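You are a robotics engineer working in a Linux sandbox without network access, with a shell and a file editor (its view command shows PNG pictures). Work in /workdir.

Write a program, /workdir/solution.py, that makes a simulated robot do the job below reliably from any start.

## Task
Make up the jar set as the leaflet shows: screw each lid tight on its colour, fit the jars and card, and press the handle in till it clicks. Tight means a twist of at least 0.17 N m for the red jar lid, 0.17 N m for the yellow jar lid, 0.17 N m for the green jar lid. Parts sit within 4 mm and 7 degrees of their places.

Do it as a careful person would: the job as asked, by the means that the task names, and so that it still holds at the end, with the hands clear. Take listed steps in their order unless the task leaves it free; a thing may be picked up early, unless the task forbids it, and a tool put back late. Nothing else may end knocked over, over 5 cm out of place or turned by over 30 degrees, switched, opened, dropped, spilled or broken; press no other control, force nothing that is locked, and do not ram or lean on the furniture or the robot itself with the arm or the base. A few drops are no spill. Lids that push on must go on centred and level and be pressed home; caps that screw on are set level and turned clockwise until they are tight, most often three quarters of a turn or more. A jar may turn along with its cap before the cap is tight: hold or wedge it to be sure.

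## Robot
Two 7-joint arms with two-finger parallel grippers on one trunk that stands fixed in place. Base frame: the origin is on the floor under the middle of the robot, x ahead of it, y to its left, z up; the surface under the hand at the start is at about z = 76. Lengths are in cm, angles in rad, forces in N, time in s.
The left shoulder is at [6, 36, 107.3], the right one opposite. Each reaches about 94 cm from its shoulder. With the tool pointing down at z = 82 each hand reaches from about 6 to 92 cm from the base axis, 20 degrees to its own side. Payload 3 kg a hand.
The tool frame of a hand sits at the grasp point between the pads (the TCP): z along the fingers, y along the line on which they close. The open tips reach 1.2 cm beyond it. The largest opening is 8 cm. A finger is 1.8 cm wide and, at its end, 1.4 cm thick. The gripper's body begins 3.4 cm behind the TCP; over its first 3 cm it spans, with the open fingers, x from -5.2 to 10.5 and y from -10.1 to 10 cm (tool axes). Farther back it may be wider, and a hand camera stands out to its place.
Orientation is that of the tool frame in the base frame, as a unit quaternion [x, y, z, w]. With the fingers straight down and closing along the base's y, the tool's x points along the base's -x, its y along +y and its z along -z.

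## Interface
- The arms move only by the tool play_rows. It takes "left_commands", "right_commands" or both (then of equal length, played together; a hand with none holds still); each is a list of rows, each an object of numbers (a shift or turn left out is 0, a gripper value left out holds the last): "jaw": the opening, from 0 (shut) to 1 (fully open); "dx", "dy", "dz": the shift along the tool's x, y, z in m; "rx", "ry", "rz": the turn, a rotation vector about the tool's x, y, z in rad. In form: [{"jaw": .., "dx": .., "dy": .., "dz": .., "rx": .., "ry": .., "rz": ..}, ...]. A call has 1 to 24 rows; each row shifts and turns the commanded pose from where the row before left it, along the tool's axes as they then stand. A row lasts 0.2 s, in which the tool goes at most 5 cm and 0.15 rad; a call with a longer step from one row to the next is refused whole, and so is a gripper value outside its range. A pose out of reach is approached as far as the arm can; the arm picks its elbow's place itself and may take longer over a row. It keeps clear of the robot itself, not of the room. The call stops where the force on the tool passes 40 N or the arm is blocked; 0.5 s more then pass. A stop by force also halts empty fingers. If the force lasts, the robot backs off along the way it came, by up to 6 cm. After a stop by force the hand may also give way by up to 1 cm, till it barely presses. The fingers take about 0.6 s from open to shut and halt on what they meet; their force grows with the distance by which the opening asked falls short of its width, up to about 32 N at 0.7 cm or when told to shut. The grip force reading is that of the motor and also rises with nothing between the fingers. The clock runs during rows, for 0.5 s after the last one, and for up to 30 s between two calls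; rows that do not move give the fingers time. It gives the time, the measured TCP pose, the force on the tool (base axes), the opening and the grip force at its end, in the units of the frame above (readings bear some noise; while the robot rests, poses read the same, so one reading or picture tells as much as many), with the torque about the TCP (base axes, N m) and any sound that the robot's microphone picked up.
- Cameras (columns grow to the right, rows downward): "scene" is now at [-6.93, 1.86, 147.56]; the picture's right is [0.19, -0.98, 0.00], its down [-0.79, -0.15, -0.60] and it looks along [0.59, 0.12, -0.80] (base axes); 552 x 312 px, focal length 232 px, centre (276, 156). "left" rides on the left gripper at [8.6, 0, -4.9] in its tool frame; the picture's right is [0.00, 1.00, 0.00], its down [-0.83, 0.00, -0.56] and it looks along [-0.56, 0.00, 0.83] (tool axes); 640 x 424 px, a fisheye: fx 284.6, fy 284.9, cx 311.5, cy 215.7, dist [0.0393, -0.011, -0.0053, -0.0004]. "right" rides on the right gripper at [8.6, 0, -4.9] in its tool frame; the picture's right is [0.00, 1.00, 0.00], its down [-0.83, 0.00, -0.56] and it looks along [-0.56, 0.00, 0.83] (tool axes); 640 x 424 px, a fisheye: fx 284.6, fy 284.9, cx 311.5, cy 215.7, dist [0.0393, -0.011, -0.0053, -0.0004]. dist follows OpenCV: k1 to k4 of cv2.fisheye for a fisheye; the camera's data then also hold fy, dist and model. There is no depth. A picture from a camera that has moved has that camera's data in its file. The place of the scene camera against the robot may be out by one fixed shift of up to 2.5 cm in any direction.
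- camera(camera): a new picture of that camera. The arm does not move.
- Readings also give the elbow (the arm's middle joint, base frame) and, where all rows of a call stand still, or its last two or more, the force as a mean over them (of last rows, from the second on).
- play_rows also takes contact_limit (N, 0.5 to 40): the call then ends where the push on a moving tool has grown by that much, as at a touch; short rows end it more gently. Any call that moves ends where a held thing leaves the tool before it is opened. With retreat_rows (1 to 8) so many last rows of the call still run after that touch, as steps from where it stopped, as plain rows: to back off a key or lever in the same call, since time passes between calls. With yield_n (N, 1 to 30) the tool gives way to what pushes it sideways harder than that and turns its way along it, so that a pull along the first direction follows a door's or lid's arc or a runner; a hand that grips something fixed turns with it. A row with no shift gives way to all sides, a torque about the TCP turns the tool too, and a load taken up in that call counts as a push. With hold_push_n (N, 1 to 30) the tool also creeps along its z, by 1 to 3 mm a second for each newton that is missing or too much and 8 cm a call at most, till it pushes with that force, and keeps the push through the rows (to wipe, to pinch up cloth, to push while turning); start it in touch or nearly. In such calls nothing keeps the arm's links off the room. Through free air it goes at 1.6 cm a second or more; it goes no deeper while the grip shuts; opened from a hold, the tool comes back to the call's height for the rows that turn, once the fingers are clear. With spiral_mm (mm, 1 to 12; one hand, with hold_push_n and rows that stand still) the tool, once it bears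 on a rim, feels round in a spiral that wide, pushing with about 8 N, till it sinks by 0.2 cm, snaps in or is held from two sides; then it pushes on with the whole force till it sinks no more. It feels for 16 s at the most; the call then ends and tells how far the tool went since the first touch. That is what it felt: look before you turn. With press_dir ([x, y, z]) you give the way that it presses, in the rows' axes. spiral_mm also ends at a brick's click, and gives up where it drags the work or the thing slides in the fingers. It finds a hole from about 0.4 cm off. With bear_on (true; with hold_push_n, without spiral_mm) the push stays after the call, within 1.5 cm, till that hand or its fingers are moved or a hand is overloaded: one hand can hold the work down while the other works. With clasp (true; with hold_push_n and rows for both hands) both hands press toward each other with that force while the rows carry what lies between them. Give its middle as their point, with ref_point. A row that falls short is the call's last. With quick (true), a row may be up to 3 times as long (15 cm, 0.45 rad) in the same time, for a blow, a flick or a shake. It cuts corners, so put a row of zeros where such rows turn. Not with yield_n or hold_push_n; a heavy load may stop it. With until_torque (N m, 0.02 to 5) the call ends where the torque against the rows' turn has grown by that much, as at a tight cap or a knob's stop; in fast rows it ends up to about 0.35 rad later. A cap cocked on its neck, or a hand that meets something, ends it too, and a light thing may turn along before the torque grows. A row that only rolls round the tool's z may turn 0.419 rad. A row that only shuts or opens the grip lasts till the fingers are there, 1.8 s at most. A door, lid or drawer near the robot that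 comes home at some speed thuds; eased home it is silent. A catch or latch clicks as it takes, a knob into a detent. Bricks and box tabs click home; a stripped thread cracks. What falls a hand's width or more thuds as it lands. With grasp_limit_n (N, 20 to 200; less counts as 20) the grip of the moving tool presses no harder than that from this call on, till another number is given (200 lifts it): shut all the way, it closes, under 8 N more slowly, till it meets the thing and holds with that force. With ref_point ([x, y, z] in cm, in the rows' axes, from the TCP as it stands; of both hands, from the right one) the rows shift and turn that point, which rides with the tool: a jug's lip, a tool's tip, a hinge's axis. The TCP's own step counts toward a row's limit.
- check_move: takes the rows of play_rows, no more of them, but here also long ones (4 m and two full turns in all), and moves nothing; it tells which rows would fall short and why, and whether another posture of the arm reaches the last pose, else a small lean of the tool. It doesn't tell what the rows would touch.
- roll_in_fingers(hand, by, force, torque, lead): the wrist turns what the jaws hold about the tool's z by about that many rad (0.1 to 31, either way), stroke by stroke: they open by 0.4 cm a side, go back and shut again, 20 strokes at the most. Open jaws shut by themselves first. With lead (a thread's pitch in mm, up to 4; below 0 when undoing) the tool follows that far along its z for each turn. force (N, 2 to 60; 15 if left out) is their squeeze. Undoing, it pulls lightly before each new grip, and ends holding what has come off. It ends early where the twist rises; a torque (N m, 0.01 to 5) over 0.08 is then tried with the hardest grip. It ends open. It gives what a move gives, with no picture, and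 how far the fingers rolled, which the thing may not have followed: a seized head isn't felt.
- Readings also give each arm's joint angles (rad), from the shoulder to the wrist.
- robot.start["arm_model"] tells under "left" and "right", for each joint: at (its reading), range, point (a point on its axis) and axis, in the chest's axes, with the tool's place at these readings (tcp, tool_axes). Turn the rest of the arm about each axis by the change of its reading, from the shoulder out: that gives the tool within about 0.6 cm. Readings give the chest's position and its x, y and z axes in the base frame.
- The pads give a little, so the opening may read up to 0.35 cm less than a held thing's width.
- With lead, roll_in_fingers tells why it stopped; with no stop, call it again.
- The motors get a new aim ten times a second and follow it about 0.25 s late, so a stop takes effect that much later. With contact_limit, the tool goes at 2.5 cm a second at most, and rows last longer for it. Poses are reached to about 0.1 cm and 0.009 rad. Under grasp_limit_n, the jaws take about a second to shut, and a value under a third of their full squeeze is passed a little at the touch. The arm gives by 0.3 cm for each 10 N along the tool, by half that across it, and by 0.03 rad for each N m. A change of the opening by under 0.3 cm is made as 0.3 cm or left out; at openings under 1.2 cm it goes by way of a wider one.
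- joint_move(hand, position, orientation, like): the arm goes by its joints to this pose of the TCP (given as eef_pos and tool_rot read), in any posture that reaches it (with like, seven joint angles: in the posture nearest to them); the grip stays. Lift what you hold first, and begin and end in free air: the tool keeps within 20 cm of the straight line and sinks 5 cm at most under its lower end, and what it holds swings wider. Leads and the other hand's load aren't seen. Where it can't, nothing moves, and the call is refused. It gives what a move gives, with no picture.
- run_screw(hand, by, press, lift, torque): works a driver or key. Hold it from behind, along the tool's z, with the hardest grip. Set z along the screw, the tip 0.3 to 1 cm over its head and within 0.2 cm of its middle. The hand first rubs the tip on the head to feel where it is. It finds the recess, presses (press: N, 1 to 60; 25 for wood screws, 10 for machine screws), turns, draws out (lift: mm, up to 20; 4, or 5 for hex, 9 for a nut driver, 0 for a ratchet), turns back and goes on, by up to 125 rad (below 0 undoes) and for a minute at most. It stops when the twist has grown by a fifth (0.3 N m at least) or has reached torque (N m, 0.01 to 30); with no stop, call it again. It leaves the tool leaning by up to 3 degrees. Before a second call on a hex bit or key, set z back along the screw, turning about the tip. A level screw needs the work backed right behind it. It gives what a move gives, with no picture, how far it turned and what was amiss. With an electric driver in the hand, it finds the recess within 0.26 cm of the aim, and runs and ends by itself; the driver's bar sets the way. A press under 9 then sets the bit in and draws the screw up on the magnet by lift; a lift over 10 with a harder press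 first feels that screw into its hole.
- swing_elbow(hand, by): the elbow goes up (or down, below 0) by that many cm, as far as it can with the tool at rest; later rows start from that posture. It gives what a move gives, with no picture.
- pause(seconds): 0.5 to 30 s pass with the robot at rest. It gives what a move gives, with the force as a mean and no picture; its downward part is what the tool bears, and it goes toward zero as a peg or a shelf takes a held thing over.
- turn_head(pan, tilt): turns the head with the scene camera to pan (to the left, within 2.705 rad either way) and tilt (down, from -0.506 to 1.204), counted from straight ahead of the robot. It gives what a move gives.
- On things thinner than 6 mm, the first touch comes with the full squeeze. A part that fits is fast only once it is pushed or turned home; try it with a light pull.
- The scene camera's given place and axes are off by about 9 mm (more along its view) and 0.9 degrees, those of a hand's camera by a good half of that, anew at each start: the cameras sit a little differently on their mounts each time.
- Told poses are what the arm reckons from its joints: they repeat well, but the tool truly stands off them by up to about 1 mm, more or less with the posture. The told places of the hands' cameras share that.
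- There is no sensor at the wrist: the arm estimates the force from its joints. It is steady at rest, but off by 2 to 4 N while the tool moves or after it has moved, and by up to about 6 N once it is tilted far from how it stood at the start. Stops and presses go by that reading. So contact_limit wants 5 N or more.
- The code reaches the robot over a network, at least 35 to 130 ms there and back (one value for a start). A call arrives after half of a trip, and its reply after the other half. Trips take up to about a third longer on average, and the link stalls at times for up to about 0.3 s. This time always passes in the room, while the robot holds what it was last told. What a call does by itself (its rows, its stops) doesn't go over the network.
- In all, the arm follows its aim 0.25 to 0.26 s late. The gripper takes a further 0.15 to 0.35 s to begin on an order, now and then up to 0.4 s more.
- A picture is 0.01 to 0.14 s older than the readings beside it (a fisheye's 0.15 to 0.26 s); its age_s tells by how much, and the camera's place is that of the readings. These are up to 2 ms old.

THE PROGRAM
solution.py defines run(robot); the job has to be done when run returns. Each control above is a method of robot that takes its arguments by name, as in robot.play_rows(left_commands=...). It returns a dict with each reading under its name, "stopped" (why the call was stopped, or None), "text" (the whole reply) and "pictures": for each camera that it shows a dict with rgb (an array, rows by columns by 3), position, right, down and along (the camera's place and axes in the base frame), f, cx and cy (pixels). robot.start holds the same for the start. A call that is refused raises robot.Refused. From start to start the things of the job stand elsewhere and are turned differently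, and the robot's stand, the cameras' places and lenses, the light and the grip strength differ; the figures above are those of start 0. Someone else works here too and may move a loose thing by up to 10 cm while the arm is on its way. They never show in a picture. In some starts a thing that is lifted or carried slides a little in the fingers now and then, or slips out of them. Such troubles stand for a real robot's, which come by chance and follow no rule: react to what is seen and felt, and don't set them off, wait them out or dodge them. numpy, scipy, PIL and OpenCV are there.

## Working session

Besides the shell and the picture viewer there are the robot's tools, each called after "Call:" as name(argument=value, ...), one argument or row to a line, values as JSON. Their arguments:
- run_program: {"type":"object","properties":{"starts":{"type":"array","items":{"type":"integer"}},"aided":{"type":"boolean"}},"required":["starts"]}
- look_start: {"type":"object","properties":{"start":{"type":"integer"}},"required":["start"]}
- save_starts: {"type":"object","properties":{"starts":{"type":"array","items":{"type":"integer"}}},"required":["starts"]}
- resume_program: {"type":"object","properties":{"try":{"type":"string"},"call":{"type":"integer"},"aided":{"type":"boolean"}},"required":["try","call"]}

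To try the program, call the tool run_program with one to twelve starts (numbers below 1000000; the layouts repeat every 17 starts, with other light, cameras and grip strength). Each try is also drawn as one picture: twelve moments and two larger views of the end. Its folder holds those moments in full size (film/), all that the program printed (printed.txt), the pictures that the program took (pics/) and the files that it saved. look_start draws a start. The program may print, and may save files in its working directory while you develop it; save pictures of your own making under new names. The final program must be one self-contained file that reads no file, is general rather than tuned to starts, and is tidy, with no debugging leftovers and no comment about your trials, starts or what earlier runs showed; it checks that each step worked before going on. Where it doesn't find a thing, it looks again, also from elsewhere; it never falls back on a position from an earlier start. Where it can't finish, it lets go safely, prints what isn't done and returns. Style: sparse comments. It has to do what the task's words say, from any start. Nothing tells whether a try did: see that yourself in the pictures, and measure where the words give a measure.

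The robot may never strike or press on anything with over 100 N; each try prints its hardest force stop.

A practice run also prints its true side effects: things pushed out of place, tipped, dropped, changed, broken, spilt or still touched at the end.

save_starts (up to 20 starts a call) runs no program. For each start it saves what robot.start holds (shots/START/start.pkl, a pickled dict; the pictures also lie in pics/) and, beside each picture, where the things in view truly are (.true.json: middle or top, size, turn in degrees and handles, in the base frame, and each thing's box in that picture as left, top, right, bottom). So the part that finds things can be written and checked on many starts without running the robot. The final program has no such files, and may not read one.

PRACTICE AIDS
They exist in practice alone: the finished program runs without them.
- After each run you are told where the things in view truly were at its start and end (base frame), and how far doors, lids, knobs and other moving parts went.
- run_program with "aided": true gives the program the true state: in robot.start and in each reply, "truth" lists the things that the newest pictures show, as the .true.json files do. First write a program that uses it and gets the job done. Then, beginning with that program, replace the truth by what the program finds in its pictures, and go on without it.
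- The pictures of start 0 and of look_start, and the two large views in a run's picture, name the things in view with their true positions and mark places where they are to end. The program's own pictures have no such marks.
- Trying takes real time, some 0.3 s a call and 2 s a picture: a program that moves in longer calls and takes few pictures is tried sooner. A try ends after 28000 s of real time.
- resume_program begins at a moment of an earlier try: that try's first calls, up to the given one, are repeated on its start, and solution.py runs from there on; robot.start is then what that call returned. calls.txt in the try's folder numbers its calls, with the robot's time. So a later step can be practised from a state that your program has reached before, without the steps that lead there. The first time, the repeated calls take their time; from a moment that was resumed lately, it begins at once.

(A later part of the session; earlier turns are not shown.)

```bash
cd /workdir && cat src/d_arm.py src/e_parts.py
```

```text
# ---------------------------------------------------------------- arms

OPEN = 8.0


class Link:
    """The robot, its latest readings and the sounds that it has reported."""

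    def __init__(self, robot):
        self.robot, self.reading, self.heard = robot, robot.start, ''

    def call(self, control, **arguments):
        try:
            reply = getattr(self.robot, control)(**arguments)
        except self.robot.Refused as refusal:
            raise Trouble(f'{control} was refused: {refusal}') from None
        if 'left_eef_pos' in reply:
            self.reading = reply
        self.heard += ''.join(line for line in reply['text'].splitlines() if line.startswith('heard'))
        return reply


def rows_through(start, poses):
    steps = inv(np.array([start, *poses[:-1]])) @ np.array(poses)
    return [dict(zip(('dx', 'dy', 'dz', 'rx', 'ry', 'rz'), map(float, (*step[:3, 3] / 100, *rotvec(step))))) for step in steps]


class Arm:
    """An arm with its gripper and camera. Its aim is the pose that the rows so far have asked for."""

    def __init__(self, link, name):
        self.link, self.name = link, name
        self.side = 1 if name == 'left' else -1
        self.shoulder = np.add(link.reading['chest position'], (6, 36 * self.side, 0))
        self.home = flat(36, 46 * self.side, 108) @ DOWN
        self.aim, self.plain = self.pose, self.joints
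        self.mount, self.seat = inv(self.pose) @ camera_pose(link.reading['pictures'][name]), np.eye(4)
        self.load, self.held, self.grip = None, None, None
        self.twists = [0.25] * 3

    @property
    def pose(self):
        pose = shift(*self.link.reading[f'{self.name}_eef_pos'])
        pose[:3, :3] = Rotation.from_quat(self.link.reading[f'{self.name}_tool_rot']).as_matrix()
        return pose

    @property
    def width(self):
        return self.link.reading[f'{self.name}_grip_width']

    @property
    def joints(self):
        return list(self.link.reading[f'{self.name}_joint angles'])

    @property
    def parked(self):
        return apart(self.pose, self.home) < 2

    @property
    def wound(self):
        """Whether the arm has drifted into a twisted posture."""
        return abs(self.joints[2]) > 1.5 or abs(self.joints[4]) > 1.7 or self.joints[5] < 0

    @property
    def torque(self):
        """The twist against a clockwise turn, in N m."""
        return self.link.reading[f'{self.name}_ft_torque'][2]

    @property
    def push(self):
        return self.link.reading[f'{self.name}_contact_force'][2]

    def easy_heading(self, poses):
        """The heading of the hand with the wrist in the middle of its range."""
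        way = poses[..., :2, 3] - 21 * poses[..., :2, 2] - self.shoulder[:2]
        return np.degrees(np.arctan2(way[..., 1], way[..., 0])) - 45 * self.side

    def twist(self, poses):
        return wrap(yaw_of(poses @ DOWN) - self.easy_heading(poses))

    def strain(self, poses):
        """How awkward the poses are for this arm; infinite where it can't take them."""
        way = poses[..., :3, 3] - 21 * poses[..., :3, 2] - self.shoulder
        axial = np.sum(way * poses[..., :3, 2], -1)
        radial = np.sqrt(np.maximum(np.sum(way ** 2, -1) - axial ** 2, 0))
        spare, twist = 71.7 - np.hypot(axial, radial - 8.8), np.abs(self.twist(poses))
        out = np.linalg.norm(way[..., :2], axis=-1)
        span = np.hypot(out - 8.8, way[..., 2])
        forearm = np.arcsin(np.minimum((span ** 2 + 476) / (78.6 * span), 1)) + np.arctan2(way[..., 2], out - 8.8) - 0.21
        bend = forearm - np.arctan2(np.sum(way[..., :2] * poses[..., :2, 2], -1) / out, -poses[..., 2, 2])
        cost = 3 * ramp(-spare, -6, -1) ** 2 + 3 * ramp(twist, 110, 155) ** 2 + twist / 300 + ramp(-spare, -40, 0)
        cost += 8 * ramp(-bend, -0.35, 0.35) ** 1.5
        return np.where((spare > 0.7) & (twist < 160) & (span > 20) & (bend > -0.35), cost, np.inf)

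    def within_reach(self, pose):
        way = pose[:2, 3] - self.shoulder[:2]
        return shift(*way * (np.clip(np.linalg.norm(way), 32, 75) / np.linalg.norm(way) - 1)) @ pose

    def line(self, start, end, step=3.5, turn=0.13):
        """Poses along a straight line, turning the way that the wrist can."""
        ends = np.array([start, end])
        headings = self.easy_heading(ends) + self.twist(ends)
        leans = [rotvec(spin('z', -heading) @ pose @ DOWN) for heading, pose in zip(headings, ends)]
        a, b = np.column_stack([ends[:, :3, 3], headings, leans])
        angle = abs(math.radians(b[3] - a[3])) + np.linalg.norm(b[4:] - a[4:])
        count = math.ceil(max(apart(start, end) / step, angle / turn, 1))
        return [flat(*v[:4]) @ motion([0, 0, 0, *v[4:]]) @ DOWN for v in np.linspace(a, b, count + 1)[1:]]

    def path(self, goals, *pace):
        return [pose for a, b in zip([self.aim, *goals], goals) for pose in self.line(a, b, *pace)]

    def can_pass(self, goals):
        rows = rows_through(self.aim, self.path(goals, 100, 1.4))[:24]
        return 'every row is in reach' in self.link.call('check_move', **{f'{self.name}_commands': rows})

    def go(self, *goals, step=3.5, turn=0.13, opening=None, **options):
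        """Move through the goals; gives the reason if the move was stopped."""
        poses = self.path(goals, step, turn)
        rows = rows_through(self.aim, poses)
        if opening is not None:
            rows[0]['jaw'] = opening / OPEN
        for first in range(0, len(rows), 24):
            stopped = self.link.call('play_rows', **{f'{self.name}_commands': rows[first:first + 24]}, **options)['stopped']
            if stopped:
                self.aim = self.pose
                return stopped
        self.aim = poses[-1]
        return None

    def unwind(self):
        self.link.call('joint_move', hand=self.name, position=self.home[:3, 3].tolist(),
                       orientation=Rotation.from_matrix(self.home[:3, :3]).as_quat().tolist(), like=self.plain)
        self.rest()

    def jaws(self, opening):
        self.link.call('play_rows', **{f'{self.name}_commands': [{'jaw': min(opening / OPEN, 1.0)}]})

    def rest(self):
        """Let the arm come to rest in free air, and count further moves from where it truly is."""
        self.link.call('pause', seconds=0.5)
        self.aim = self.pose

    def look(self, board):
        picture = self.link.call('camera', camera=self.name)['pictures'][self.name]
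        return View(picture, self.pose @ self.mount, self.seat, self.pose, self.width).balance(board)


# ---------------------------------------------------------------- parts

class Grip:
    """A way to hold a part: the tool's pose in the part's frame, and the opening before and while holding.

    free tells along and about which of the tool's axes the hand's camera can see the part shift.
    """

    def __init__(self, point, width, opening, heading=0, lean=0, cost=0.0, free=(0.3, 0, 1, 0, 0.5, 0)):
        self.pose = flat(*point, heading) @ DOWN @ spin('y', lean)
        self.width, self.opening, self.free = width, opening, free
        self.cost = cost + abs(lean) / 10


class Part:
    """A thing on the table.

    rests are the groups of attitudes in which it may be found, turns those that leave it the same,
    and seat is its place in the carrier.
    """

    def __init__(self, shape, rests, turns=attitudes(1, 1), grips=(), seat=None, standoff=7.0):
        self.shape, self.rests, self.turns = shape, rests, turns
        self.grips, self.seat, self.standoff = grips, seat, standoff


LYING = shift(z=JAR_HALF) @ spin('x', 90) @ shift(z=-JAR_HEIGHT / 2)
FLIP = shift(z=LABEL_MIDDLE) @ spin('x', 180) @ shift(z=-LABEL_MIDDLE)
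FACE_UP = spin('x', -90) @ shift(z=-CARD_HEIGHT / 2)
CARD_RESTS = [attitudes(360, 15, shift(z=z) @ FACE_UP) for z in (0.1, 1.8)]
CARD_RESTS += [np.concatenate([attitudes(360, 15, shift(z=z) @ spin('x', lean) @ turn @ FACE_UP) for turn in attitudes(360, 90)])
               for z, lean in ((1.2, 26), (2.0, 52), (2.5, 82))]
HANDLE_RESTS = [attitudes(360, 10, shift(z=z) @ spin('x', lean) @ shift(z=-12.1))
                for z, lean in ((0.9, 90), (2.9, 80), (6.0, 64), (9.0, 47), (11.4, 25), (12.3, 0))]

JAR_GRIPS = [Grip((0, 0, 5), 5.05, 7.4, lean=lean) for lean in (0, -15, 15, -30, 30, -45, 45, 55)]
NECK_GRIPS = [Grip((0, 0, 7.15), 4.3, 6.4, heading, lean, 4, (0.3, 0, 1, 0, 0.5, 1))
              for heading in range(0, 90, 15) for lean in (0, -15)]
CARD_GRIPS = [Grip((x, 0, 4.7), 0.2, 2.4, heading, lean, abs(x) / 2, None)
              for x in (0, -1.6, 1.6) for heading in (0, 180) for lean in (0, -12, 12, 24)]
BAR_GRIPS = [Grip((0, 0, 12.2), 1.75, 4.6, lean=lean, free=(0, 0, 1, 0, 0.5, 0)) for lean in (0, -10, 12)]
POST_GRIPS = [Grip((x, -0.85, 7.8), 0.78, 3.2, 90, -48) for x in (-11.05, 11.05)]
WALL_GRIPS = [Grip((x, 0, 2.4), 1.05, 3.5, heading) for x in (-PITCH / 2, PITCH / 2) for heading in (-90, 90)]
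LID_ON, LID_TIGHT, THREAD = 6.6, 6.05, 0.4

PARTS = {
    'carrier': Part(CARRIER, [attitudes(360, 10)]),
    'holder': Part(HOLDER, [attitudes(180, 10)]),
    'block': Part(BLOCK, [attitudes(180, 15)]),
    'card': Part(CARD, CARD_RESTS, grips=CARD_GRIPS, seat=shift(0, SLOT_Y, FLOOR), standoff=6),
    'handle': Part(HANDLE, HANDLE_RESTS, attitudes(360, 180), BAR_GRIPS, shift(z=FLOOR), 6),
}
for index, colour in enumerate(COLOURS):
    pocket = shift((index - 1) * PITCH, 0, FLOOR)
    PARTS[f'{colour} jar'] = Part(JARS[colour], [np.concatenate([attitudes(90, 10), attitudes(360, 15, LYING)])],
                                  attitudes(360, 90), JAR_GRIPS + NECK_GRIPS, pocket)
    PARTS[f'{colour} lid'] = Part(LIDS[colour], [attitudes(1, 1)], attitudes(360, 15), [Grip((0, 0, 1.6), 4.95, 7.2)],
                                  pocket @ shift(z=LID_TIGHT), 8)
WOODEN = ('carrier', 'holder', 'block')
STANDS = {'card': 'block', 'handle': 'holder'}

# In the board's frame: what it rests on, the gifts and the leaflet behind it, and the space that loose things may fill.
FLOORS = BOARD.bulk + boxes((-30, 40, -60, 70, -5, -0.9))
BACKDROP = boxes((16.2, 37, 19, 41, -1, 12.8)) + boxes((0, 8, -31, 22, 0, 30)).at(shift(16.3, 0, -0.9) @ spin('y', 24))
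CLUTTER = boxes((-25, 17, -50, 60, 0, JAR_HEIGHT))
```

```bash
cd /workdir && cat src/f_cell.py
```

```text
# ---------------------------------------------------------------- the work cell

SURVEY = {'left': ((-4, 12, 102, 75), (-6, 20, 104, 0), (-4, 32, 101, -85), (-3, 24, 97, -160)),
          'right': ((-4, -4, 102, -60), (-6, -10, 104, 0), (-4, -20, 101, 90), (-3, -10, 97, 165))}
SURVEY_SHIFTS = ((0, 0), (4, 7), (2, -7))
HOPS = ((0, 0), (0, 0.15), (0, -0.15), (0.2, 0), (-0.2, 0), (0.18, 0.18), (-0.18, -0.18), (0.18, -0.18), (-0.18, 0.18))


class Cell:
    """What is known of the table, and the looking and moving that every step needs.

    where holds the pose of each thing that has been found; riders, in the carrier's frame, those that are fitted.
    """

    def __init__(self, robot):
        self.link = Link(robot)
        self.arms = [Arm(self.link, name) for name in ('left', 'right')]
        self.board = rough_board([View(picture, camera_pose(picture)) for picture in robot.start['pictures'].values()])
        self.where, self.riders, self.calibrated = {}, {}, False
        self.survey_shifts = itertools.cycle(SURVEY_SHIFTS)

    def things(self, *but):
        but = (*but, *self.riders) if 'carrier' in but else but
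        return sum((PARTS[name].shape.bulk.at(pose) for name, pose in self.where.items() if name not in but), Solid())

    def obstacles(self, *but):
        return self.things(*but) + BACKDROP.at(self.board)

    def shape(self, name):
        if name == 'carrier' and self.riders:
            return CARRIER.bearing([(PARTS[rider].shape, inside) for rider, inside in self.riders.items()])
        return PARTS[name].shape

    def note(self, name, pose):
        self.where[name] = pose
        if name in self.riders:
            self.riders[name] = inv(self.where['carrier']) @ pose
        elif name == 'carrier':
            self.where.update({rider: pose @ inside for rider, inside in self.riders.items()})

    def seat(self, name):
        return self.where['carrier'] @ PARTS[name].seat

    def in_seat(self, name, rise=0.3, play=0.35, lean=7):
        off = inv(self.seat(name)) @ self.where[name]
        held = any(arm.load == name for arm in self.arms)
        return not held and np.abs(off[:2, 3]).max() < play and -0.3 < off[2, 3] < rise and tilt_of(off) < lean

    def on_board(self, poses, points, margin=0.0):
        return (np.abs(moved(inv(self.board) @ poses, points)[..., :2]) < BOARD_HALF - margin).all((-1, -2))

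    # ------------------------------------------------------------ moving

    def other(self, arm):
        return self.arms[arm is self.arms[0]]

    def move(self, arm, *goals, **options):
        stopped = arm.go(*goals, **options)
        if arm.load:
            self.note(arm.load, arm.pose @ arm.held)
            if arm.width < 0.4 * arm.grip.width or 'left the tool' in (stopped or ''):
                lost, arm.load = arm.load, None
                raise Trouble('it slipped from the fingers', lost)
        return stopped

    def route(self, arm, start, goal):
        """The way over everything from one pose to another."""
        if apart(start, goal) < 1.5 and np.linalg.norm(rotvec(inv(start) @ goal)) < 0.1:
            return [goal]
        body = hand(OPEN) + (PARTS[arm.load].shape.bulk.at(arm.held) if arm.load else Solid())
        others = self.obstacles(arm.load) + CLUTTER.at(self.board)
        for height in np.arange(min(start[2, 3], goal[2, 3], 107), 108):
            ends = [shift(z=max(height - pose[2, 3], 0)) @ pose for pose in (start, goal)]
            if body.gap(ends + arm.line(*ends, 2.5, 0.2), others).min() > 1.5:
                break
        return [*ends, goal]

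    def travel(self, arm, goal, opening=None):
        self.park(self.other(arm))
        for _ in range(2):
            stopped = self.move(arm, *self.route(arm, arm.aim, goal), opening=opening)
            arm.rest()
            if stopped:
                raise Trouble(f'the {arm.name} arm was stopped on its way')
            if apart(arm.pose, goal) < 0.5 and np.linalg.norm(rotvec(inv(arm.pose) @ goal)) < 0.04:
                return
        raise Trouble(f'the {arm.name} arm does not get there')

    def park(self, arm):
        if not arm.parked:
            self.move(arm, *self.route(arm, arm.aim, arm.home))
            arm.rest()
        if arm.wound:
            arm.unwind()
        if not arm.parked:
            raise Trouble(f'the {arm.name} arm does not get out of the way')

    # ------------------------------------------------------------ looking

    def look_from(self, arm, pose):
        self.travel(arm, arm.within_reach(pose))
        return arm.look(self.board)

    def look_round(self, arm, point, headings, height):
        """Pictures of a point from the given headings, past the load if there is one."""
        poses = [arm.within_reach(flat(*point[:2], height, heading) @ shift(-4, 9 if arm.load else 0) @ DOWN)
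                 for heading in headings]
        poses.sort(key=lambda pose: abs(arm.twist(pose) - arm.twist(arm.aim)))
        return [self.look_from(arm, pose) for pose in poses]

    def survey(self):
        """Look over the whole board, from other places each time, and find what is missing."""
        middle = self.board[:2, 3] + next(self.survey_shifts)
        groups = [[self.look_from(arm, flat(*middle + (x, y), z, yaw) @ DOWN) for x, y, z, yaw in SURVEY[arm.name]]
                  for arm in self.arms]
        views = sum(groups, [])
        if not self.calibrated:
            for group in groups:
                seat_by_pads(group)
            self.board = fit(BOARD, rough_board(views), views, reach=1.2, turn=2).pose
            self.calibrate(groups)
            self.calibrated = all([self.find(name, views) for name in ('carrier', 'holder')])
            self.calibrate(groups)
            self.where.clear()
        for name in PARTS:
            if name not in self.where:
                self.find(name, views)
        check(self, 'found', *self.where)  #D

    def calibrate(self, groups):
        views = sum(groups, [])
        level = [(PARTS[name].shape, pose) for name, pose in self.where.items() if tilt_of(pose) < 1]
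        for arm, seat in zip(self.arms, calibrate(groups, [(BOARD, self.board), *level])):
            arm.seat = seat
        self.board = fit(BOARD, self.board, views, reach=0.4, turn=1).pose
        for view in views:
            view.balance(self.board)

    def match(self, name, views, start, free=PLANAR, wide=True):
        """Fit a thing right at a pose or, where that does clearly better, a little off it."""
        shape, others = self.shape(name), self.things(name)
        seen, starts = fit(shape, start, views, free, 0.12, 0.6, others), [start] * wide
        if wide and name == 'carrier':
            step, _ = climb(lambda steps: likeness(shape, about(start, shape.middle, steps), views),
                            (0.7, 0.7, 0, 0, 0, 0.12))
            starts.append(about(start, shape.middle, step))
        seen = max([seen] + [fit(shape, pose, views, free, 0.6, 6, others) for pose in starts],
                   key=lambda other: other.count * 1.1 + 1 if other is seen else other.count)
        seen.looks = likeness(shape, seen.pose[None], views, others)[0]
        check(self, 'confirm', name, seen=seen, start=start)  #D
        return seen

    def seat_matches(self, name, views):
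        """Fits for a part in its seat, or not quite down in it."""
        if PARTS[name].seat is None or 'carrier' not in self.where:
            return []
        offs = [np.eye(4)] + [shift(z=0.6) @ spin('y', angle) for angle in ((0, -12, 12) if name == 'card' else (0,))]
        return [self.match(name, views, self.seat(name) @ off, LEANING) for off in offs]

    def stand_matches(self, name, views):
        """The fit for a part in its stand, with its front to the robot."""
        if STANDS.get(name) not in self.where:
            return []
        poses = self.where[STANDS[name]] @ shift(z=GROOVE_FLOOR) @ attitudes(360, 180)
        return [self.match(name, views, poses[poses[:, 0, 1].argmax()])]

    def loose_matches(self, name, views, near):
        spots = moved(self.board, grid(np.arange(-22, 16), np.arange(-44, 55), (0,)))
        spots[:, 2] = ground(self.board, spots)
        if near is not None:
            spots = spots[np.linalg.norm(spots[:, :2] - near[:2, 3], axis=1) < 20]
        if name == 'card':
            spots = spots[self.on_board(np.eye(4), spots[:, None], -0.5)]
        if name in WOODEN:
            wood = self.things(name, *(other for other in PARTS if other not in WOODEN))
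            spots = spots[~Solid(wood.frames, wood.halves + (1, 1, 5)).holds(spots)]
        return [seen for rests in PARTS[name].rests
                if (seen := find(self.shape(name), views, spots, rests, self.things(name)))]

    def accept(self, name, views, likely, others=()):
        """Note the best of the fits, favouring the likely ones; tells whether any is sure."""
        seen = max((seen for seen in (*likely, *others) if seen.sure()), default=None,
                   key=lambda seen: seen.merit() * (1.2 if seen in likely else 1))
        if seen:
            self.note(name, seen.pose @ FLIP if self.misread(name, seen.pose, views) else seen.pose)
        return bool(seen)

    def find(self, name, views, near=None):
        """Look for a thing anywhere in the views, or near a pose."""
        if name in STANDS and near is not None:
            self.find(STANDS[name], views, near)
        return self.accept(name, views, self.stand_matches(name, views),
                           self.seat_matches(name, views) + self.loose_matches(name, views, near))

    def misread(self, name, pose, views):
        return name.endswith('jar') and tilt_of(pose) > 45 and wrong_way_up(pose, views)

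    def confirm(self, name, views, free=PLANAR, wide=True):
        """Refit a thing near its known place; tells whether it is there, or None if the views don't show."""
        seen = self.match(name, views, self.where[name], free, wide)
        if seen.sure() and not self.misread(name, seen.pose, views):
            self.note(name, seen.pose)
            return True
        return None if seen.visible < max(12, len(self.shape(name).edges) / 16) else False

    def refit_riders(self, views):
        """See where the fitted parts stand within the play of their seats."""
        for name in self.riders:
            start = self.where[name].copy()
            start[:3, 3] = self.seat(name)[:3, 3]
            seen = fit(PARTS[name].shape, start, views, PLANAR, 0.14, 2.5, self.things(name))
            check(self, 'refit', name, seen=seen, start=self.where[name])  #D
            if seen.count >= 9 and seen.share > 0.45 and apart(seen.pose, start) < 0.3:
                self.note(name, seen.pose)

    def search(self, name):
        """Find a thing again that is not where it was."""
        near = self.where.get(name)
        if near is not None:
            arm = min(self.arms, key=lambda arm: (not arm.load, np.linalg.norm(near[:3, 3] - arm.shoulder)))
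            height = 106 if 'handle' in (name, arm.load) else 99
            views = self.look_round(arm, near[:3, 3], arm.easy_heading(near) + np.array([-110, 0, 110]), height)
            if self.find(name, views, near):
                check(self, 'refound', name)  #D
                return
            if arm.load:
                raise Trouble(f'the {name} is not in sight')
            del self.where[name]
        self.survey()
        if name not in self.where:
            raise Trouble(f'the {name} is not to be seen')

    def check_load(self, arm, view):
        """See how the load sits in the fingers; it may have slid down or tipped in them."""
        if arm.grip.free is None:
            return
        shape, before = PARTS[arm.load].shape, view.tool @ arm.held
        starts = np.array([shift(z=-drop) @ before for drop in np.arange(0, 3.8, 0.25)])
        fits = [fit(shape, start, [view], arm.grip.free, 0.5, 4, axes=view.tool)
                for start in (before, starts[likeness(shape, starts, [view]).argmax()])]
        seen = fits[fits[1].count > 1.1 * fits[0].count + 1]
        check(self, 'load', arm.load, seen=seen, start=before)  #D
        if seen.count >= 8 and seen.share > 0.5:
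            ways = moved(seen.pose, shape.edges[:, 0]) - moved(before, shape.edges[:, 0])
            drop = ways.mean(0) * (0, 0, 1)
            if np.abs(ways - drop).max() > 0.2:
                arm.held = inv(view.tool) @ seen.pose
            elif abs(drop[2]) > 0.15:
                arm.held = inv(view.tool) @ shift(*drop) @ before
            self.note(arm.load, arm.pose @ arm.held)

    # ------------------------------------------------------------ taking and putting

    def cramp(self, poses, opening, others):
        """How tight the room is for a hand at the poses; infinite where it doesn't fit."""
        body, each = hand(opening), poses.reshape(-1, 4, 4)
        gap = body.gap(each, others)
        fits = (gap > 0.15) & (body.gap(each, FLOORS.at(self.board)) > 0.15) & (tilt_of(each @ DOWN) < 62)
        return np.where(fits, 5 * ramp(-gap, -2, 0) ** 2, np.inf).reshape(poses.shape[:-2])

    def easiest(self, paths, opening, others, extra=0.0):
        """Of several paths for a tool, the one that comes easiest to either arm: its cost, the arm and its number."""
        room = self.cramp(paths, opening, others)
        costs = np.array([(arm.strain(paths) + room).max(1) + extra + 0.3 * arm.parked for arm in self.arms])
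        index, number = np.unravel_index(costs.argmin(), costs.shape)
        return costs.min(), self.arms[index], number

    def ways(self, name, courses, but=(), grips=None):
        """The ways to take a thing and put it through one of the courses of poses, best first.

        Their costs count from the easiest way of taking it at all.
        """
        part, found, least = PARTS[name], [], np.inf
        starts = self.where[name] @ part.turns
        around, ahead = self.obstacles(name), self.obstacles(name, *but)
        for grip in grips or part.grips:
            takes = (starts @ grip.pose)[:, None] @ np.array([np.eye(4), shift(z=-part.standoff)])
            puts = courses @ grip.pose
            rooms = self.cramp(takes, grip.opening, around).max(1), self.cramp(puts, grip.width + 0.8, ahead).max(1)
            for arm in self.arms:
                taking = rooms[0] + arm.strain(takes).max(1) + grip.cost
                least = min(least, taking.min())
                cost = taking[:, None] + rooms[1] + arm.strain(puts).max(1) + 0.3 * arm.parked
                cost += np.abs(arm.twist(takes[:, :1]) - arm.twist(puts[:, 0])) / 200
                found += [(cost[i, j], arm, grip, starts[i], j) for i, j in np.argwhere(np.isfinite(cost))]
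        return sorted(((cost - least, *way) for cost, *way in found), key=lambda way: way[0])

    def take(self, name, courses, but=(), grips=None):
        """Pick up a thing so that it can go through one of the courses; gives the arm and the course's number."""
        ways = self.ways(name, courses, but, grips)
        for cost, arm, grip, start, number in ways[:4] + [way for way in ways[4:] if way[1] is not ways[0][1]][:3]:
            above = start @ grip.pose @ shift(z=-PARTS[name].standoff)
            self.park(self.other(arm))
            if arm.wound:
                self.park(arm)
            if arm.can_pass([above, start @ grip.pose, above, *courses[number] @ grip.pose]):
                break
            print('   cannot pass', arm.name, cost)  #D
        else:
            raise Trouble(f'no way to take the {name} to its place')
        print('   way', name, arm.name, '%.1f' % cost, 'grip', list(grips or PARTS[name].grips).index(grip), 'twist %.0f %.0f' % (arm.twist(above), arm.twist(courses[number][0] @ grip.pose)))  #D
        self.where[name], views = start, []
        if name in STANDS and tilt_of(start) < 45:
            sides = yaw_of(start) + np.array([-90, 90])
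            side = sides[np.abs(wrap(sides - arm.easy_heading(start))).argmin()]
            views = self.look_round(arm, moved(flat(*start[:3, 3], side), (-5, 0, 0)), [side], max(above[2, 3] + 4, 92))
        self.grasp(arm, name, grip, views)
        return arm, number

    def grasp(self, arm, name, grip, views=()):
        """Come down on a thing, checking that it is still there, and shut the fingers on it."""
        back = shift(z=-PARTS[name].standoff)
        self.travel(arm, self.where[name] @ grip.pose @ back, grip.opening)
        if not self.confirm(name, [*views, arm.look(self.board)]):
            raise Trouble(f'the {name} is not where it was seen', name)
        tool = self.where[name] @ grip.pose
        self.move(arm, tool @ back, tool @ shift(z=-4), step=2)
        if self.move(arm, tool, step=1, contact_limit=9):
            raise Trouble('the fingers met something', name)
        self.shut(arm, name, grip.width)
        arm.load, arm.grip = name, grip
        arm.held = shift(*(inv(arm.pose) @ tool)[:3, 3] * (1, 0, 1)) @ inv(grip.pose)

    def shut(self, arm, name, width):
        arm.jaws(0)
        if not 0.5 * width < arm.width or abs(arm.width - width) > 0.4:
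            raise Trouble(f'the fingers closed to {arm.width} cm', name)

    def release(self, arm, gap, rise):
        arm.load = None
        arm.jaws(arm.width + gap)
        self.move(arm, arm.aim @ shift(z=-rise), step=1.5)
        arm.rest()

    def lower(self, arm, place, beyond=0.8, limit=7):
        """Bring the load down to its place; gives the height above it at which it was stopped."""
        self.move(arm, place @ shift(z=-beyond) @ inv(arm.held), step=0.2, contact_limit=limit)
        return (inv(place) @ arm.pose @ arm.held)[2, 3]

    def feel_in(self, arm, place, lift, slack, hops=HOPS):
        """Lower the load into an opening, trying a little to the side each time it lands on the rim."""
        for hop in hops:
            self.move(arm, place @ shift(*hop, lift) @ inv(arm.held), step=1)
            arm.rest()
            short = self.lower(arm, place @ shift(*hop))
            print('   short %.2f' % short, hop, self.link.heard)  #D
            if short > slack and arm.grip.free:
                self.check_load(arm, arm.look(self.board))
                short = (inv(place) @ self.where[arm.load])[2, 3]
            if -0.6 < short < slack:
                return True
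            self.move(arm, shift(*max(lift - short, 0.5) * place[:3, 2]) @ arm.aim, step=1)
            if short < 0:
                break
        return False

    def free_places(self, name):
        """Upright poses on the board with room round them, near the thing and well in from the edges."""
        spots = moved(self.board, grid(np.arange(-10, 8.1, 3), np.arange(-24, 33, 3), (0,)))
        places = np.concatenate([shift(*spot) @ attitudes(360, 30) for spot in spots])
        shape = PARTS[name].shape
        places = places[self.on_board(places, shape.edges[:, 0], 1)]
        cost = apart(places, self.where[name]) + 10 * np.maximum(5 - shape.bulk.gap(places, self.obstacles(name)), 0)
        return places[np.argsort(cost + 2 * np.maximum(np.abs(places[:, 0, 3] - self.board[0, 3]) - 4, 0))[:120]]

    def set_down(self, arm, place, stand=None):
        name = arm.load
        self.travel(arm, shift(z=2.5) @ place @ inv(arm.held))
        view = arm.look(self.board)
        self.check_load(arm, view)
        if stand:
            inside = inv(self.where[stand]) @ place
            self.confirm(stand, [view])
            place = self.where[stand] @ inside
        if not self.feel_in(arm, place, 2.5, 0.8, HOPS if stand else HOPS[:1]):
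            self.lower(arm, place, 2)
        self.release(arm, 1.2, 5)
        self.where[name] = place

    def stow(self, arm):
        """Put the load down safely: in its stand, or on a free place of the board."""
        name = arm.load
        stand = STANDS[name] if STANDS.get(name) in self.where and arm.grip not in POST_GRIPS else None
        places = self.where[stand] @ shift(z=GROOVE_FLOOR) @ attitudes(360, 180) if stand else self.free_places(name)
        tools = places @ inv(arm.held)
        cost = arm.strain(tools) + self.cramp(tools, arm.grip.width + 1.2, self.obstacles(name))
        self.set_down(arm, places[(cost + apart(tools, arm.pose) / 10).argmin()], stand)

    def rub(self, arm, path):
        """Press the shut fingertips on something at the first pose of the path, and draw it along the rest."""
        self.travel(arm, shift(z=2.5) @ path[0], 0)
        touched = self.move(arm, shift(z=-1) @ path[0], step=0.3, contact_limit=5)
        if touched:
            self.move(arm, *shift(z=arm.pose[2, 3] - path[0][2, 3]) @ path, step=0.4, turn=0.06, hold_push_n=6)
            print('   rubbed', arm.pose[:3, 3] - path[-1][:3, 3], arm.push)  #D
        self.move(arm, arm.aim @ shift(z=-5), step=1.5)
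        arm.rest()
```

```bash
cd /workdir && cat src/g_job.py
```

```text
# ---------------------------------------------------------------- the job

LID_PUSH, TWIST_NOISE, FIRM_EXCESS = 12, 0.18, 0.9
CARD_HOPS = ((0, 0), (0.27, 0), (-0.27, 0), (0, 0.15), (0, -0.15))
OVERHANG, LEVER_LEAN = 1.0, 7


class Job(Cell):
    """The steps of the leaflet."""

    # ------------------------------------------------------------ the carrier

    def courses(self, name, carrier):
        """The poses that a part goes through at the carrier, for each way round that it may go in."""
        part = PARTS[name]
        if name == 'card':
            steps = [shift(z=0.7) @ spin('x', 10) @ shift(z=z) for z in (1.5, -0.7, 8)]
            return carrier @ part.seat @ np.array([steps])
        if name.endswith('lid'):
            steps = [shift(z=2.2) @ spin('z', 45), *(spin('z', angle) for angle in (45, 22, 0, -22, -45))]
            return carrier @ part.seat @ attitudes(360, 180)[:, None] @ np.array(steps)
        return carrier @ part.seat @ part.turns[:, None] @ np.array([shift(z=3.2), np.eye(4)])

    def spared(self, name):
        """Lids and card go in closer to the set than its rough outline allows."""
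        return ['carrier'] if name == 'card' or name.endswith('lid') else []

    def suits(self, name, carrier, most):
        """Whether the carrier would stand firm there, with the part in reach of its seat."""
        if tilt_of(carrier) > 3 or not self.on_board(carrier, grid((-PITCH, PITCH), (0,), (0,)), 2):
            return False
        before = self.where['carrier']
        self.note('carrier', carrier)
        ways = self.ways(name, self.courses(name, carrier), self.spared(name))
        self.note('carrier', before)
        return bool(ways) and ways[0][0] < most

    def slides(self):
        """The free ways along which the carrier can be slid to a place on the board, shortest first."""
        now, others = self.where['carrier'], self.obstacles('carrier')
        level = flat(*now[:2, 3], BOARD_TOP, yaw_of(now))
        steps = grid(np.arange(-18, 19, 3), np.arange(-36, 37, 4), np.radians(np.arange(-150, 151, 25)))
        for step in steps[np.argsort(np.linalg.norm(steps * (1, 1, 12), axis=1))]:
            slide = slid(level, np.zeros(3), *step)
            if self.on_board(slide[-1], grid((-10, 10), (-5, 5), (0,))):
                room = CARRIER.bulk.gap(slide, others)
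                if room[-1] > 2 and room.min() > min(room[0], 1) - 0.01:
                    yield slide[::3]

    def bring_carrier(self, name):
        """Slide the carrier to the nearest place that suits the part, if it doesn't stand at one."""
        for most in (4.5, 9):
            if self.suits(name, self.where['carrier'], most):
                return
            for slide in self.slides():
                if self.suits(name, slide[-1], most - 1.5) and self.drag(slide):
                    return
        raise Trouble(f'no place for the carrier suits the {name}')

    def drag(self, slide):
        """Move the carrier through the poses, by a wall of its own or by a jar in it."""
        now = self.where['carrier']
        jars = [inside for name, inside in self.riders.items()
                if name.endswith('jar') and not (name == 'yellow jar' and 'card' in self.riders)]
        grips = [Grip(moved(jar, (0, 0, 5)), 5.05, 7.0, heading, cost=abs(jar[0, 3]) / 6)
                 for jar in jars for heading in (0, 180)] or WALL_GRIPS
        paths = np.array([np.array([now, *slide]) @ grip.pose for grip in grips])
        cost, arm, number = self.easiest(paths, grips[0].opening, self.obstacles('carrier'), [g.cost for g in grips])
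        if cost > 7:
            return False
        print('   drag %.1f' % grips[number].pose[0, 3], arm.name, slide[-1][:2, 3] - now[:2, 3], round(yaw_of(slide[-1]) - yaw_of(now)))  #D
        self.grasp(arm, 'carrier', grips[number])
        self.move(arm, *(shift(z=0 if jars else 0.6) @ slide @ inv(arm.held)), step=1, turn=0.06)
        if not jars:
            self.lower(arm, slide[-1])
        self.release(arm, 1.6, 7)
        self.note('carrier', slide[-1])
        self.inspect(arm, arm.pose)
        return True

    def inspect(self, arm, tool, sides=1):
        """Look at the set from beside the tool's pose, where hand and load hide little of it; gives the pictures."""
        carrier = self.where['carrier']
        turn = spin('z', wrap(yaw_of(carrier) - yaw_of(tool @ DOWN), 180))
        lifted = shift(*tool[:2, 3], max(tool[2, 3] + 7, 94)) @ turn @ shift(*-tool[:3, 3]) @ tool
        poses = np.array([arm.within_reach(shift(*aside * carrier[:3, 1]) @ lifted) for aside in (-9, 9)])
        cost = np.minimum(arm.strain(poses), 9) + self.cramp(poses, OPEN, self.obstacles(arm.load))
        cost += apart(poses, arm.pose) / 9 - np.abs((inv(carrier) @ poses)[:, 1, 3])
        views = [self.look_from(arm, pose) for pose in poses[np.argsort(cost)[:sides]]]
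        if self.confirm('carrier', views):
            self.refit_riders(views)
        else:
            self.search('carrier')
        return views

    # ------------------------------------------------------------ fallen parts

    def stand_up(self, name):
        places = self.free_places(name)
        arm, number = self.take(name, places[:, None], grips=POST_GRIPS if name == 'handle' else None)
        self.set_down(arm, places[number])

    def raise_card(self):
        """A card is only taken by its faces: slide it over the board's front edge and lever it up there."""
        for _ in range(8):
            card = inv(self.board) @ self.where['card']
            level = abs(card[2, 1]) > 0.99 and card[2, 3] < 0.5
            if level and abs(card[0, 3] + BOARD_HALF[0] + OVERHANG) < 0.15 and card[0, 2] > 0.9992:
                return self.lever_card(card[1, 3])
            arm = self.slide_card(level)
            view = arm.look(self.board)
            self.board = fit(BOARD, self.board, [view], reach=0.15, turn=0.2).pose
            if not (level and self.confirm('card', [view])):
                self.search('card')
        raise Trouble('it does not slide to the edge')

    def slide_card(self, level):
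        """Slide the card towards the edge, foot first, or else away from whatever is next to it."""
        card, others = self.where['card'], self.obstacles('card')
        middle, turn = moved(card, CARD.middle), -math.atan2(*(inv(self.board) @ card)[1::-1, 2])
        brinks = moved(self.board, grid([CARD_HEIGHT / 2 - OVERHANG - BOARD_HALF[0]], np.arange(-27, 33, 1.5), [0]))
        brinks = np.insert(brinks, 0, brinks[0] + self.board[:3, 1] * ((middle - brinks[0]) @ self.board[:3, 1]), 0)
        slides = [slid(card, CARD.middle, *(brink - middle)[:2], np.clip(turn, -1.6, 1.6))
                  for brink in sorted(brinks, key=lambda brink: math.dist(brink, middle)) if level]
        pulls = [slid(card, CARD.middle, *step[:2], 0) for step in ring(4.5, 0, 12)[1:]]
        slides += sorted(pulls, key=lambda pull: 0.2 * pull[-1, 0, 3] - min(CARD.bulk.gap(pull[-1], others)[0], 3))
        downhill = card[:3, 1] * np.sign(card[2, 1]) * (1, 1, 0)
        tips = shift(*middle + downhill + (0, 0, 1.3)) @ attitudes(360, 30) @ DOWN
        for slide in slides:
            room = CARD.bulk.gap(slide, others)
            if room.min() > min(room[0], 0.5) - 0.1 and self.on_board(slide[-1], CARD.middle[None], 1):
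                paths = slide @ inv(card) @ tips[:, None]
                cost, arm, number = self.easiest(shift(z=1) @ paths, 0, others)
                if cost < 7:
                    print('   slide', arm.name, '%.1f' % cost, slide[-1][:2, 3] - card[:2, 3], 'level', level)  #D
                    self.rub(arm, paths[number, ::3])
                    self.where['card'] = slide[-1]
                    return arm
        raise Trouble('there is no room to slide it')

    def lever_card(self, y):
        """Press the overhang down and in with the side of the fingers, until the card leans on the board's edge."""
        edge = self.board @ shift(-BOARD_HALF[0], y)
        corners = [shift(-out, 0, z) @ spin('y', LEVER_LEAN) @ shift(-0.9, 0, 1.2)
                   for out, z in ((0.55, 3), (0.55, 0.4), (0.55, -0.5), (-0.1, -0.5))]
        paths = edge @ np.array(corners) @ attitudes(360, 180)[:, None] @ DOWN
        cost, arm, number = self.easiest(shift(z=1) @ paths, 0, self.obstacles('card'))
        if cost > 9:
            raise Trouble('there is no room to lever it up')
        above, touch, down, against = paths[number]
        self.travel(arm, above, 0)
        self.move(arm, touch, step=1)
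        arm.look(self.board)  #D
        if not self.move(arm, down, step=0.06, contact_limit=9):
            arm.look(self.board)  #D
            self.move(arm, against, step=0.04, contact_limit=6)
        print('   lever', (inv(edge) @ arm.pose)[:3, 3], (inv(edge) @ against)[:3, 3])  #D
        arm.look(self.board)  #D
        self.move(arm, shift(*-0.4 * edge[:3, 0]) @ arm.aim, step=0.05)
        arm.look(self.board)  #D
        self.move(arm, shift(z=6) @ arm.aim, step=1)
        arm.rest()
        self.where['card'] = edge @ flat(-0.2, 0, -0.9, -90) @ spin('x', -LEVER_LEAN)
        if not self.confirm('card', self.look_round(arm, moved(edge, (-4, 0, 0)), [yaw_of(edge)], 92), LEANING):
            raise Trouble('it does not stay upright', 'card')

    def nudge_card(self):
        """Push a card off the end wall of its slot."""
        seat = self.seat('card')
        high = np.sign(self.where['card'][2, 0] * (self.where['card'][:3, 0] @ seat[:3, 0]))
        top = moved(inv(seat) @ self.where['card'], grid((-3, 3), (0,), (CARD_HEIGHT,)))[:, 2].max()
        paths = np.array([[seat @ shift(x * high, -0.2, top) @ spin('x', 10) @ shift(z=1.2) @ turn @ DOWN for x in (1.3, 0.6)]
                          for turn in attitudes(360, 180)])
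        _, arm, number = self.easiest(paths, 0, self.obstacles('carrier', 'card'))
        self.rub(arm, paths[number])
        self.verify(arm, 'card', seat)

    # ------------------------------------------------------------ the steps

    def pick(self, name):
        """Get a part into a hand that can fit it; gives the arm and the number of the part's course."""
        for arm in self.arms:
            if arm.load == name:
                tools = self.courses(name, self.where['carrier']) @ inv(arm.held)
                others = self.obstacles(name, *self.spared(name))
                cost = (arm.strain(tools) + self.cramp(tools, arm.grip.width + 0.8, others)).max(1)
                if cost.min() < 12 and arm.grip not in POST_GRIPS:
                    return arm, cost.argmin()
                self.stow(arm)
        if tilt_of(self.where[name]) > 35 and not name.endswith('lid'):
            self.raise_card() if name == 'card' else self.stand_up(name)
        self.bring_carrier(name)
        if name == 'handle':
            # Once held, the handle hides the sockets.
            courses = self.courses(name, self.where['carrier'])
            for _, arm, grip, _, number in self.ways(name, courses)[:1]:
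                self.inspect(arm, shift(z=-3) @ courses[number, 1] @ grip.pose, 2)
        arm, number = self.take(name, self.courses(name, self.where['carrier']), self.spared(name))
        if name == 'handle':
            self.bring_inboard(arm)
        return arm, number

    def bring_inboard(self, arm):
        """The holder stands by the table's edge: carry the handle in over the board before lifting it high."""
        inward = -self.board[:3, 1] * np.sign((inv(self.board) @ arm.aim)[1, 3])
        way = np.array([shift(*inward * far) @ shift(z=3) @ arm.aim for far in range(0, 15)])
        body = hand(arm.width) + HANDLE.bulk.at(arm.held)
        free = (body.gap(way, self.obstacles('handle', 'holder')) > 1) & (arm.strain(way) < 6)
        self.move(arm, way[0], way[np.cumprod(free[1:]).sum()], step=1.5)

    def fetch(self, name):
        """Bring a part above its seat; gives the arm and the part's course."""
        arm, number = self.pick(name)
        course = self.courses(name, np.eye(4))[number]
        for attempt in range(3):
            before = self.where['carrier']
            views = self.inspect(arm, before @ course[0] @ inv(arm.held))
            carrier = self.where['carrier']
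            self.check_load(arm, views[0])
            self.travel(arm, carrier @ course[0] @ inv(arm.held))
            views.append(arm.look(self.board))
            self.check_load(arm, views[-1])
            if self.confirm('carrier', views[-1:], wide=False) is not False or attempt and apart(before, carrier) < 0.3:
                self.note('carrier', carrier)
                self.confirm('carrier', views, wide=False)
                return arm, self.where['carrier'] @ course
        raise Trouble('the carrier is not where it was seen')

    def verify(self, arm, name, pose):
        """Make sure that a part which was let go at this pose sits in its seat."""
        self.where[name] = pose
        views = self.inspect(arm, shift(z=-5) @ arm.pose)
        if name == 'card':
            fits = self.seat_matches(name, views)
            found = self.accept(name, views, fits[:1], fits[1:])
        else:
            found = self.confirm(name, views, STANDING)
        if not found:
            self.search(name)
        if not self.in_seat(name):
            raise Trouble('it does not sit in its place')

    def fit_jar(self, name):
        if self.in_seat(name):
            return
        arm, course = self.fetch(name)
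        if not self.feel_in(arm, course[1], 3.2, 0.5, HOPS[:5]):
            raise Trouble('it does not go into its pocket')
        self.release(arm, 1.6, 5)
        self.verify(arm, name, course[1])

    def screw_lid(self, name):
        jar = name.replace('lid', 'jar')
        if self.in_seat(name, 0.8):
            arm, number = self.take(name, self.courses(name, self.where['carrier']), self.spared(name))
            heading = yaw_of(self.courses(name, self.where['carrier'])[number, 0])
        else:
            arm, course = self.fetch(name)
            heading = yaw_of(course[0])
            if not self.feel_in(arm, flat(*moved(self.where[jar], (0, 0, LID_ON)), heading), 1.2, 0.35):
                raise Trouble('it does not sit down on the neck')
        arm.load, neck, axis = None, self.where[jar][2, 3], (arm.pose @ arm.held)[:2, 3]
        for total in range(0, 1080, 90):
            self.where[name] = flat(*axis, neck + max(LID_ON - THREAD * total / 360, LID_TIGHT), heading)
            if total or abs(wrap(yaw_of(arm.pose @ arm.held) - heading)) > 10:
                arm.jaws(6)
                arm.rest()
                self.move(arm, self.where[name] @ arm.grip.pose)
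                self.shut(arm, name, arm.grip.width)
            if self.stroke(arm, name, shift(*axis)):
                self.release(arm, 1.1, 6)
                return self.verify(arm, name, flat(*axis, neck + LID_TIGHT))
        raise Trouble('it does not get tight', name)

    def stroke(self, arm, name, axis):
        """Turn a gripped lid by up to a quarter; tells whether it is tight.

        A push holds the carrier still, so that the twist can rise well clear of the reading's noise.
        What it exceeds the usual reading by, beyond that noise, is summed over the last steps.
        """
        start, angle, press, rise, excess = arm.aim, 0, 0.4, 0.0, 0.0

        def tool(angle, press):
            return axis @ flat(0, 0, -press - THREAD * angle / 360, -angle) @ inv(axis) @ start
        self.move(arm, tool(0, press), step=0.2)
        while excess < FIRM_EXCESS and angle < (105 if excess else 88):
            angle += 2.5 if excess else 7 if rise > 0.1 else 11
            press = np.clip(press + (LID_PUSH - arm.push) / 50, 0.15, 0.9)
            if self.move(arm, tool(angle, press), turn=0.09):
                raise Trouble('the hand met something', name)
            rise = arm.torque - np.median(arm.twists[-45:])
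            excess = max(excess + rise - TWIST_NOISE, 0)
            arm.twists.append(arm.torque)
            screwlog(self, arm, name, angle)  #D
        if excess < FIRM_EXCESS:
            self.move(arm, tool(angle, 0), step=0.25)
            return False
        # Without the push, the jar turns back with its lid to the middle of its play.
        self.move(arm, tool(angle - 1, 0), tool(angle - 4.5, 0), step=0.25, turn=0.02)
        return True

    def fit_card(self, name):
        if self.in_seat(name):
            return
        if self.in_seat(name, 1.2, 0.8, 20):
            return self.nudge_card()
        arm, course = self.fetch(name)
        if not self.feel_in(arm, course[1], 2.2, 0.78, CARD_HOPS):
            # The camera has the card edge-on, so the block has to set it straight again.
            self.stow(arm)
            raise Trouble('it does not go into its slot')
        self.release(arm, 0.6, 7)
        self.verify(arm, name, self.seat(name))

    def fit_handle(self, name):
        if self.in_seat(name, 1.0):
            arm, _ = self.take(name, self.where[name][None, None])
        else:
            self.link.heard = ''
            arm, course = self.fetch(name)
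            if not self.feel_in(arm, course[1], 3.2, 0.9):
                raise Trouble('it does not go into its sockets')
        seat = shift(z=self.seat(name)[2, 3] - self.where[name][2, 3]) @ self.where[name]
        for force in (15, 25, 36):
            if 'snap' not in self.link.heard:
                short = self.lower(arm, seat, 2.0, force)
                print('   pressed', force, '%.2f' % short, self.link.heard)  #D
        self.release(arm, 2, 4)
        if 'snap' not in self.link.heard:
            top = seat @ shift(z=HANDLE_HEIGHT + 1.2) @ flat(0, 0, 0, yaw_of(inv(seat) @ arm.aim @ DOWN)) @ DOWN
            self.move(arm, shift(z=1.5) @ top, opening=0)
            self.move(arm, shift(z=-2.2) @ top, step=0.3, contact_limit=40)
            self.release(arm, 2, 3)
        self.verify(arm, name, seat)
        if 'snap' not in self.link.heard:
            raise Trouble('it has not clicked')

    def persist(self, step, name):
        """Try a step until it works, unless its part stays out of sight."""
        unseen = 0
        for attempt in range(12):
            try:
                for needed in ('carrier', name):
                    if needed not in self.where:
                        self.search(needed)
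                step(name)
                self.riders[name] = inv(self.where['carrier']) @ self.where[name]
                return True
            except Trouble as trouble:
                print(f'{name}: {trouble}')
                self.recover(name, attempt, trouble.lost)
            unseen += 'carrier' not in self.where or name not in self.where
            if unseen > 3:
                break
        return False

    def recover(self, name, attempt, lost):
        try:
            for arm in self.arms:
                if arm.load == 'carrier':
                    arm.load, lost = None, 'carrier'
                if not arm.load and arm.pose[2, 3] < 93:
                    arm.rest()
                    self.release(arm, max(1, 3 - arm.width), 5)
                if arm.wound:
                    self.park(arm)
                if arm.load and attempt % 3 == 2:
                    self.stow(arm)
            if lost:
                self.search(lost)
        except Trouble as trouble:
            print(f'{name}: {trouble}')

    def work(self):
        steps = [(self.fit_jar, f'{colour} jar') for colour in COLOURS]
        steps += [(self.screw_lid, f'{colour} lid') for colour in COLOURS]
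        for step, name in steps + [(self.fit_card, 'card'), (self.fit_handle, 'handle')]:
            if not self.persist(step, name):
                print(f'Not done: the {name} and what follows it.')
                break
        for arm in self.arms:
            try:
                if arm.load:
                    self.stow(arm)
                self.park(arm)
            except Trouble as trouble:
                print(f'The {arm.name} hand is not clear: {trouble}')


def run(robot):
    Job(robot).work()
```

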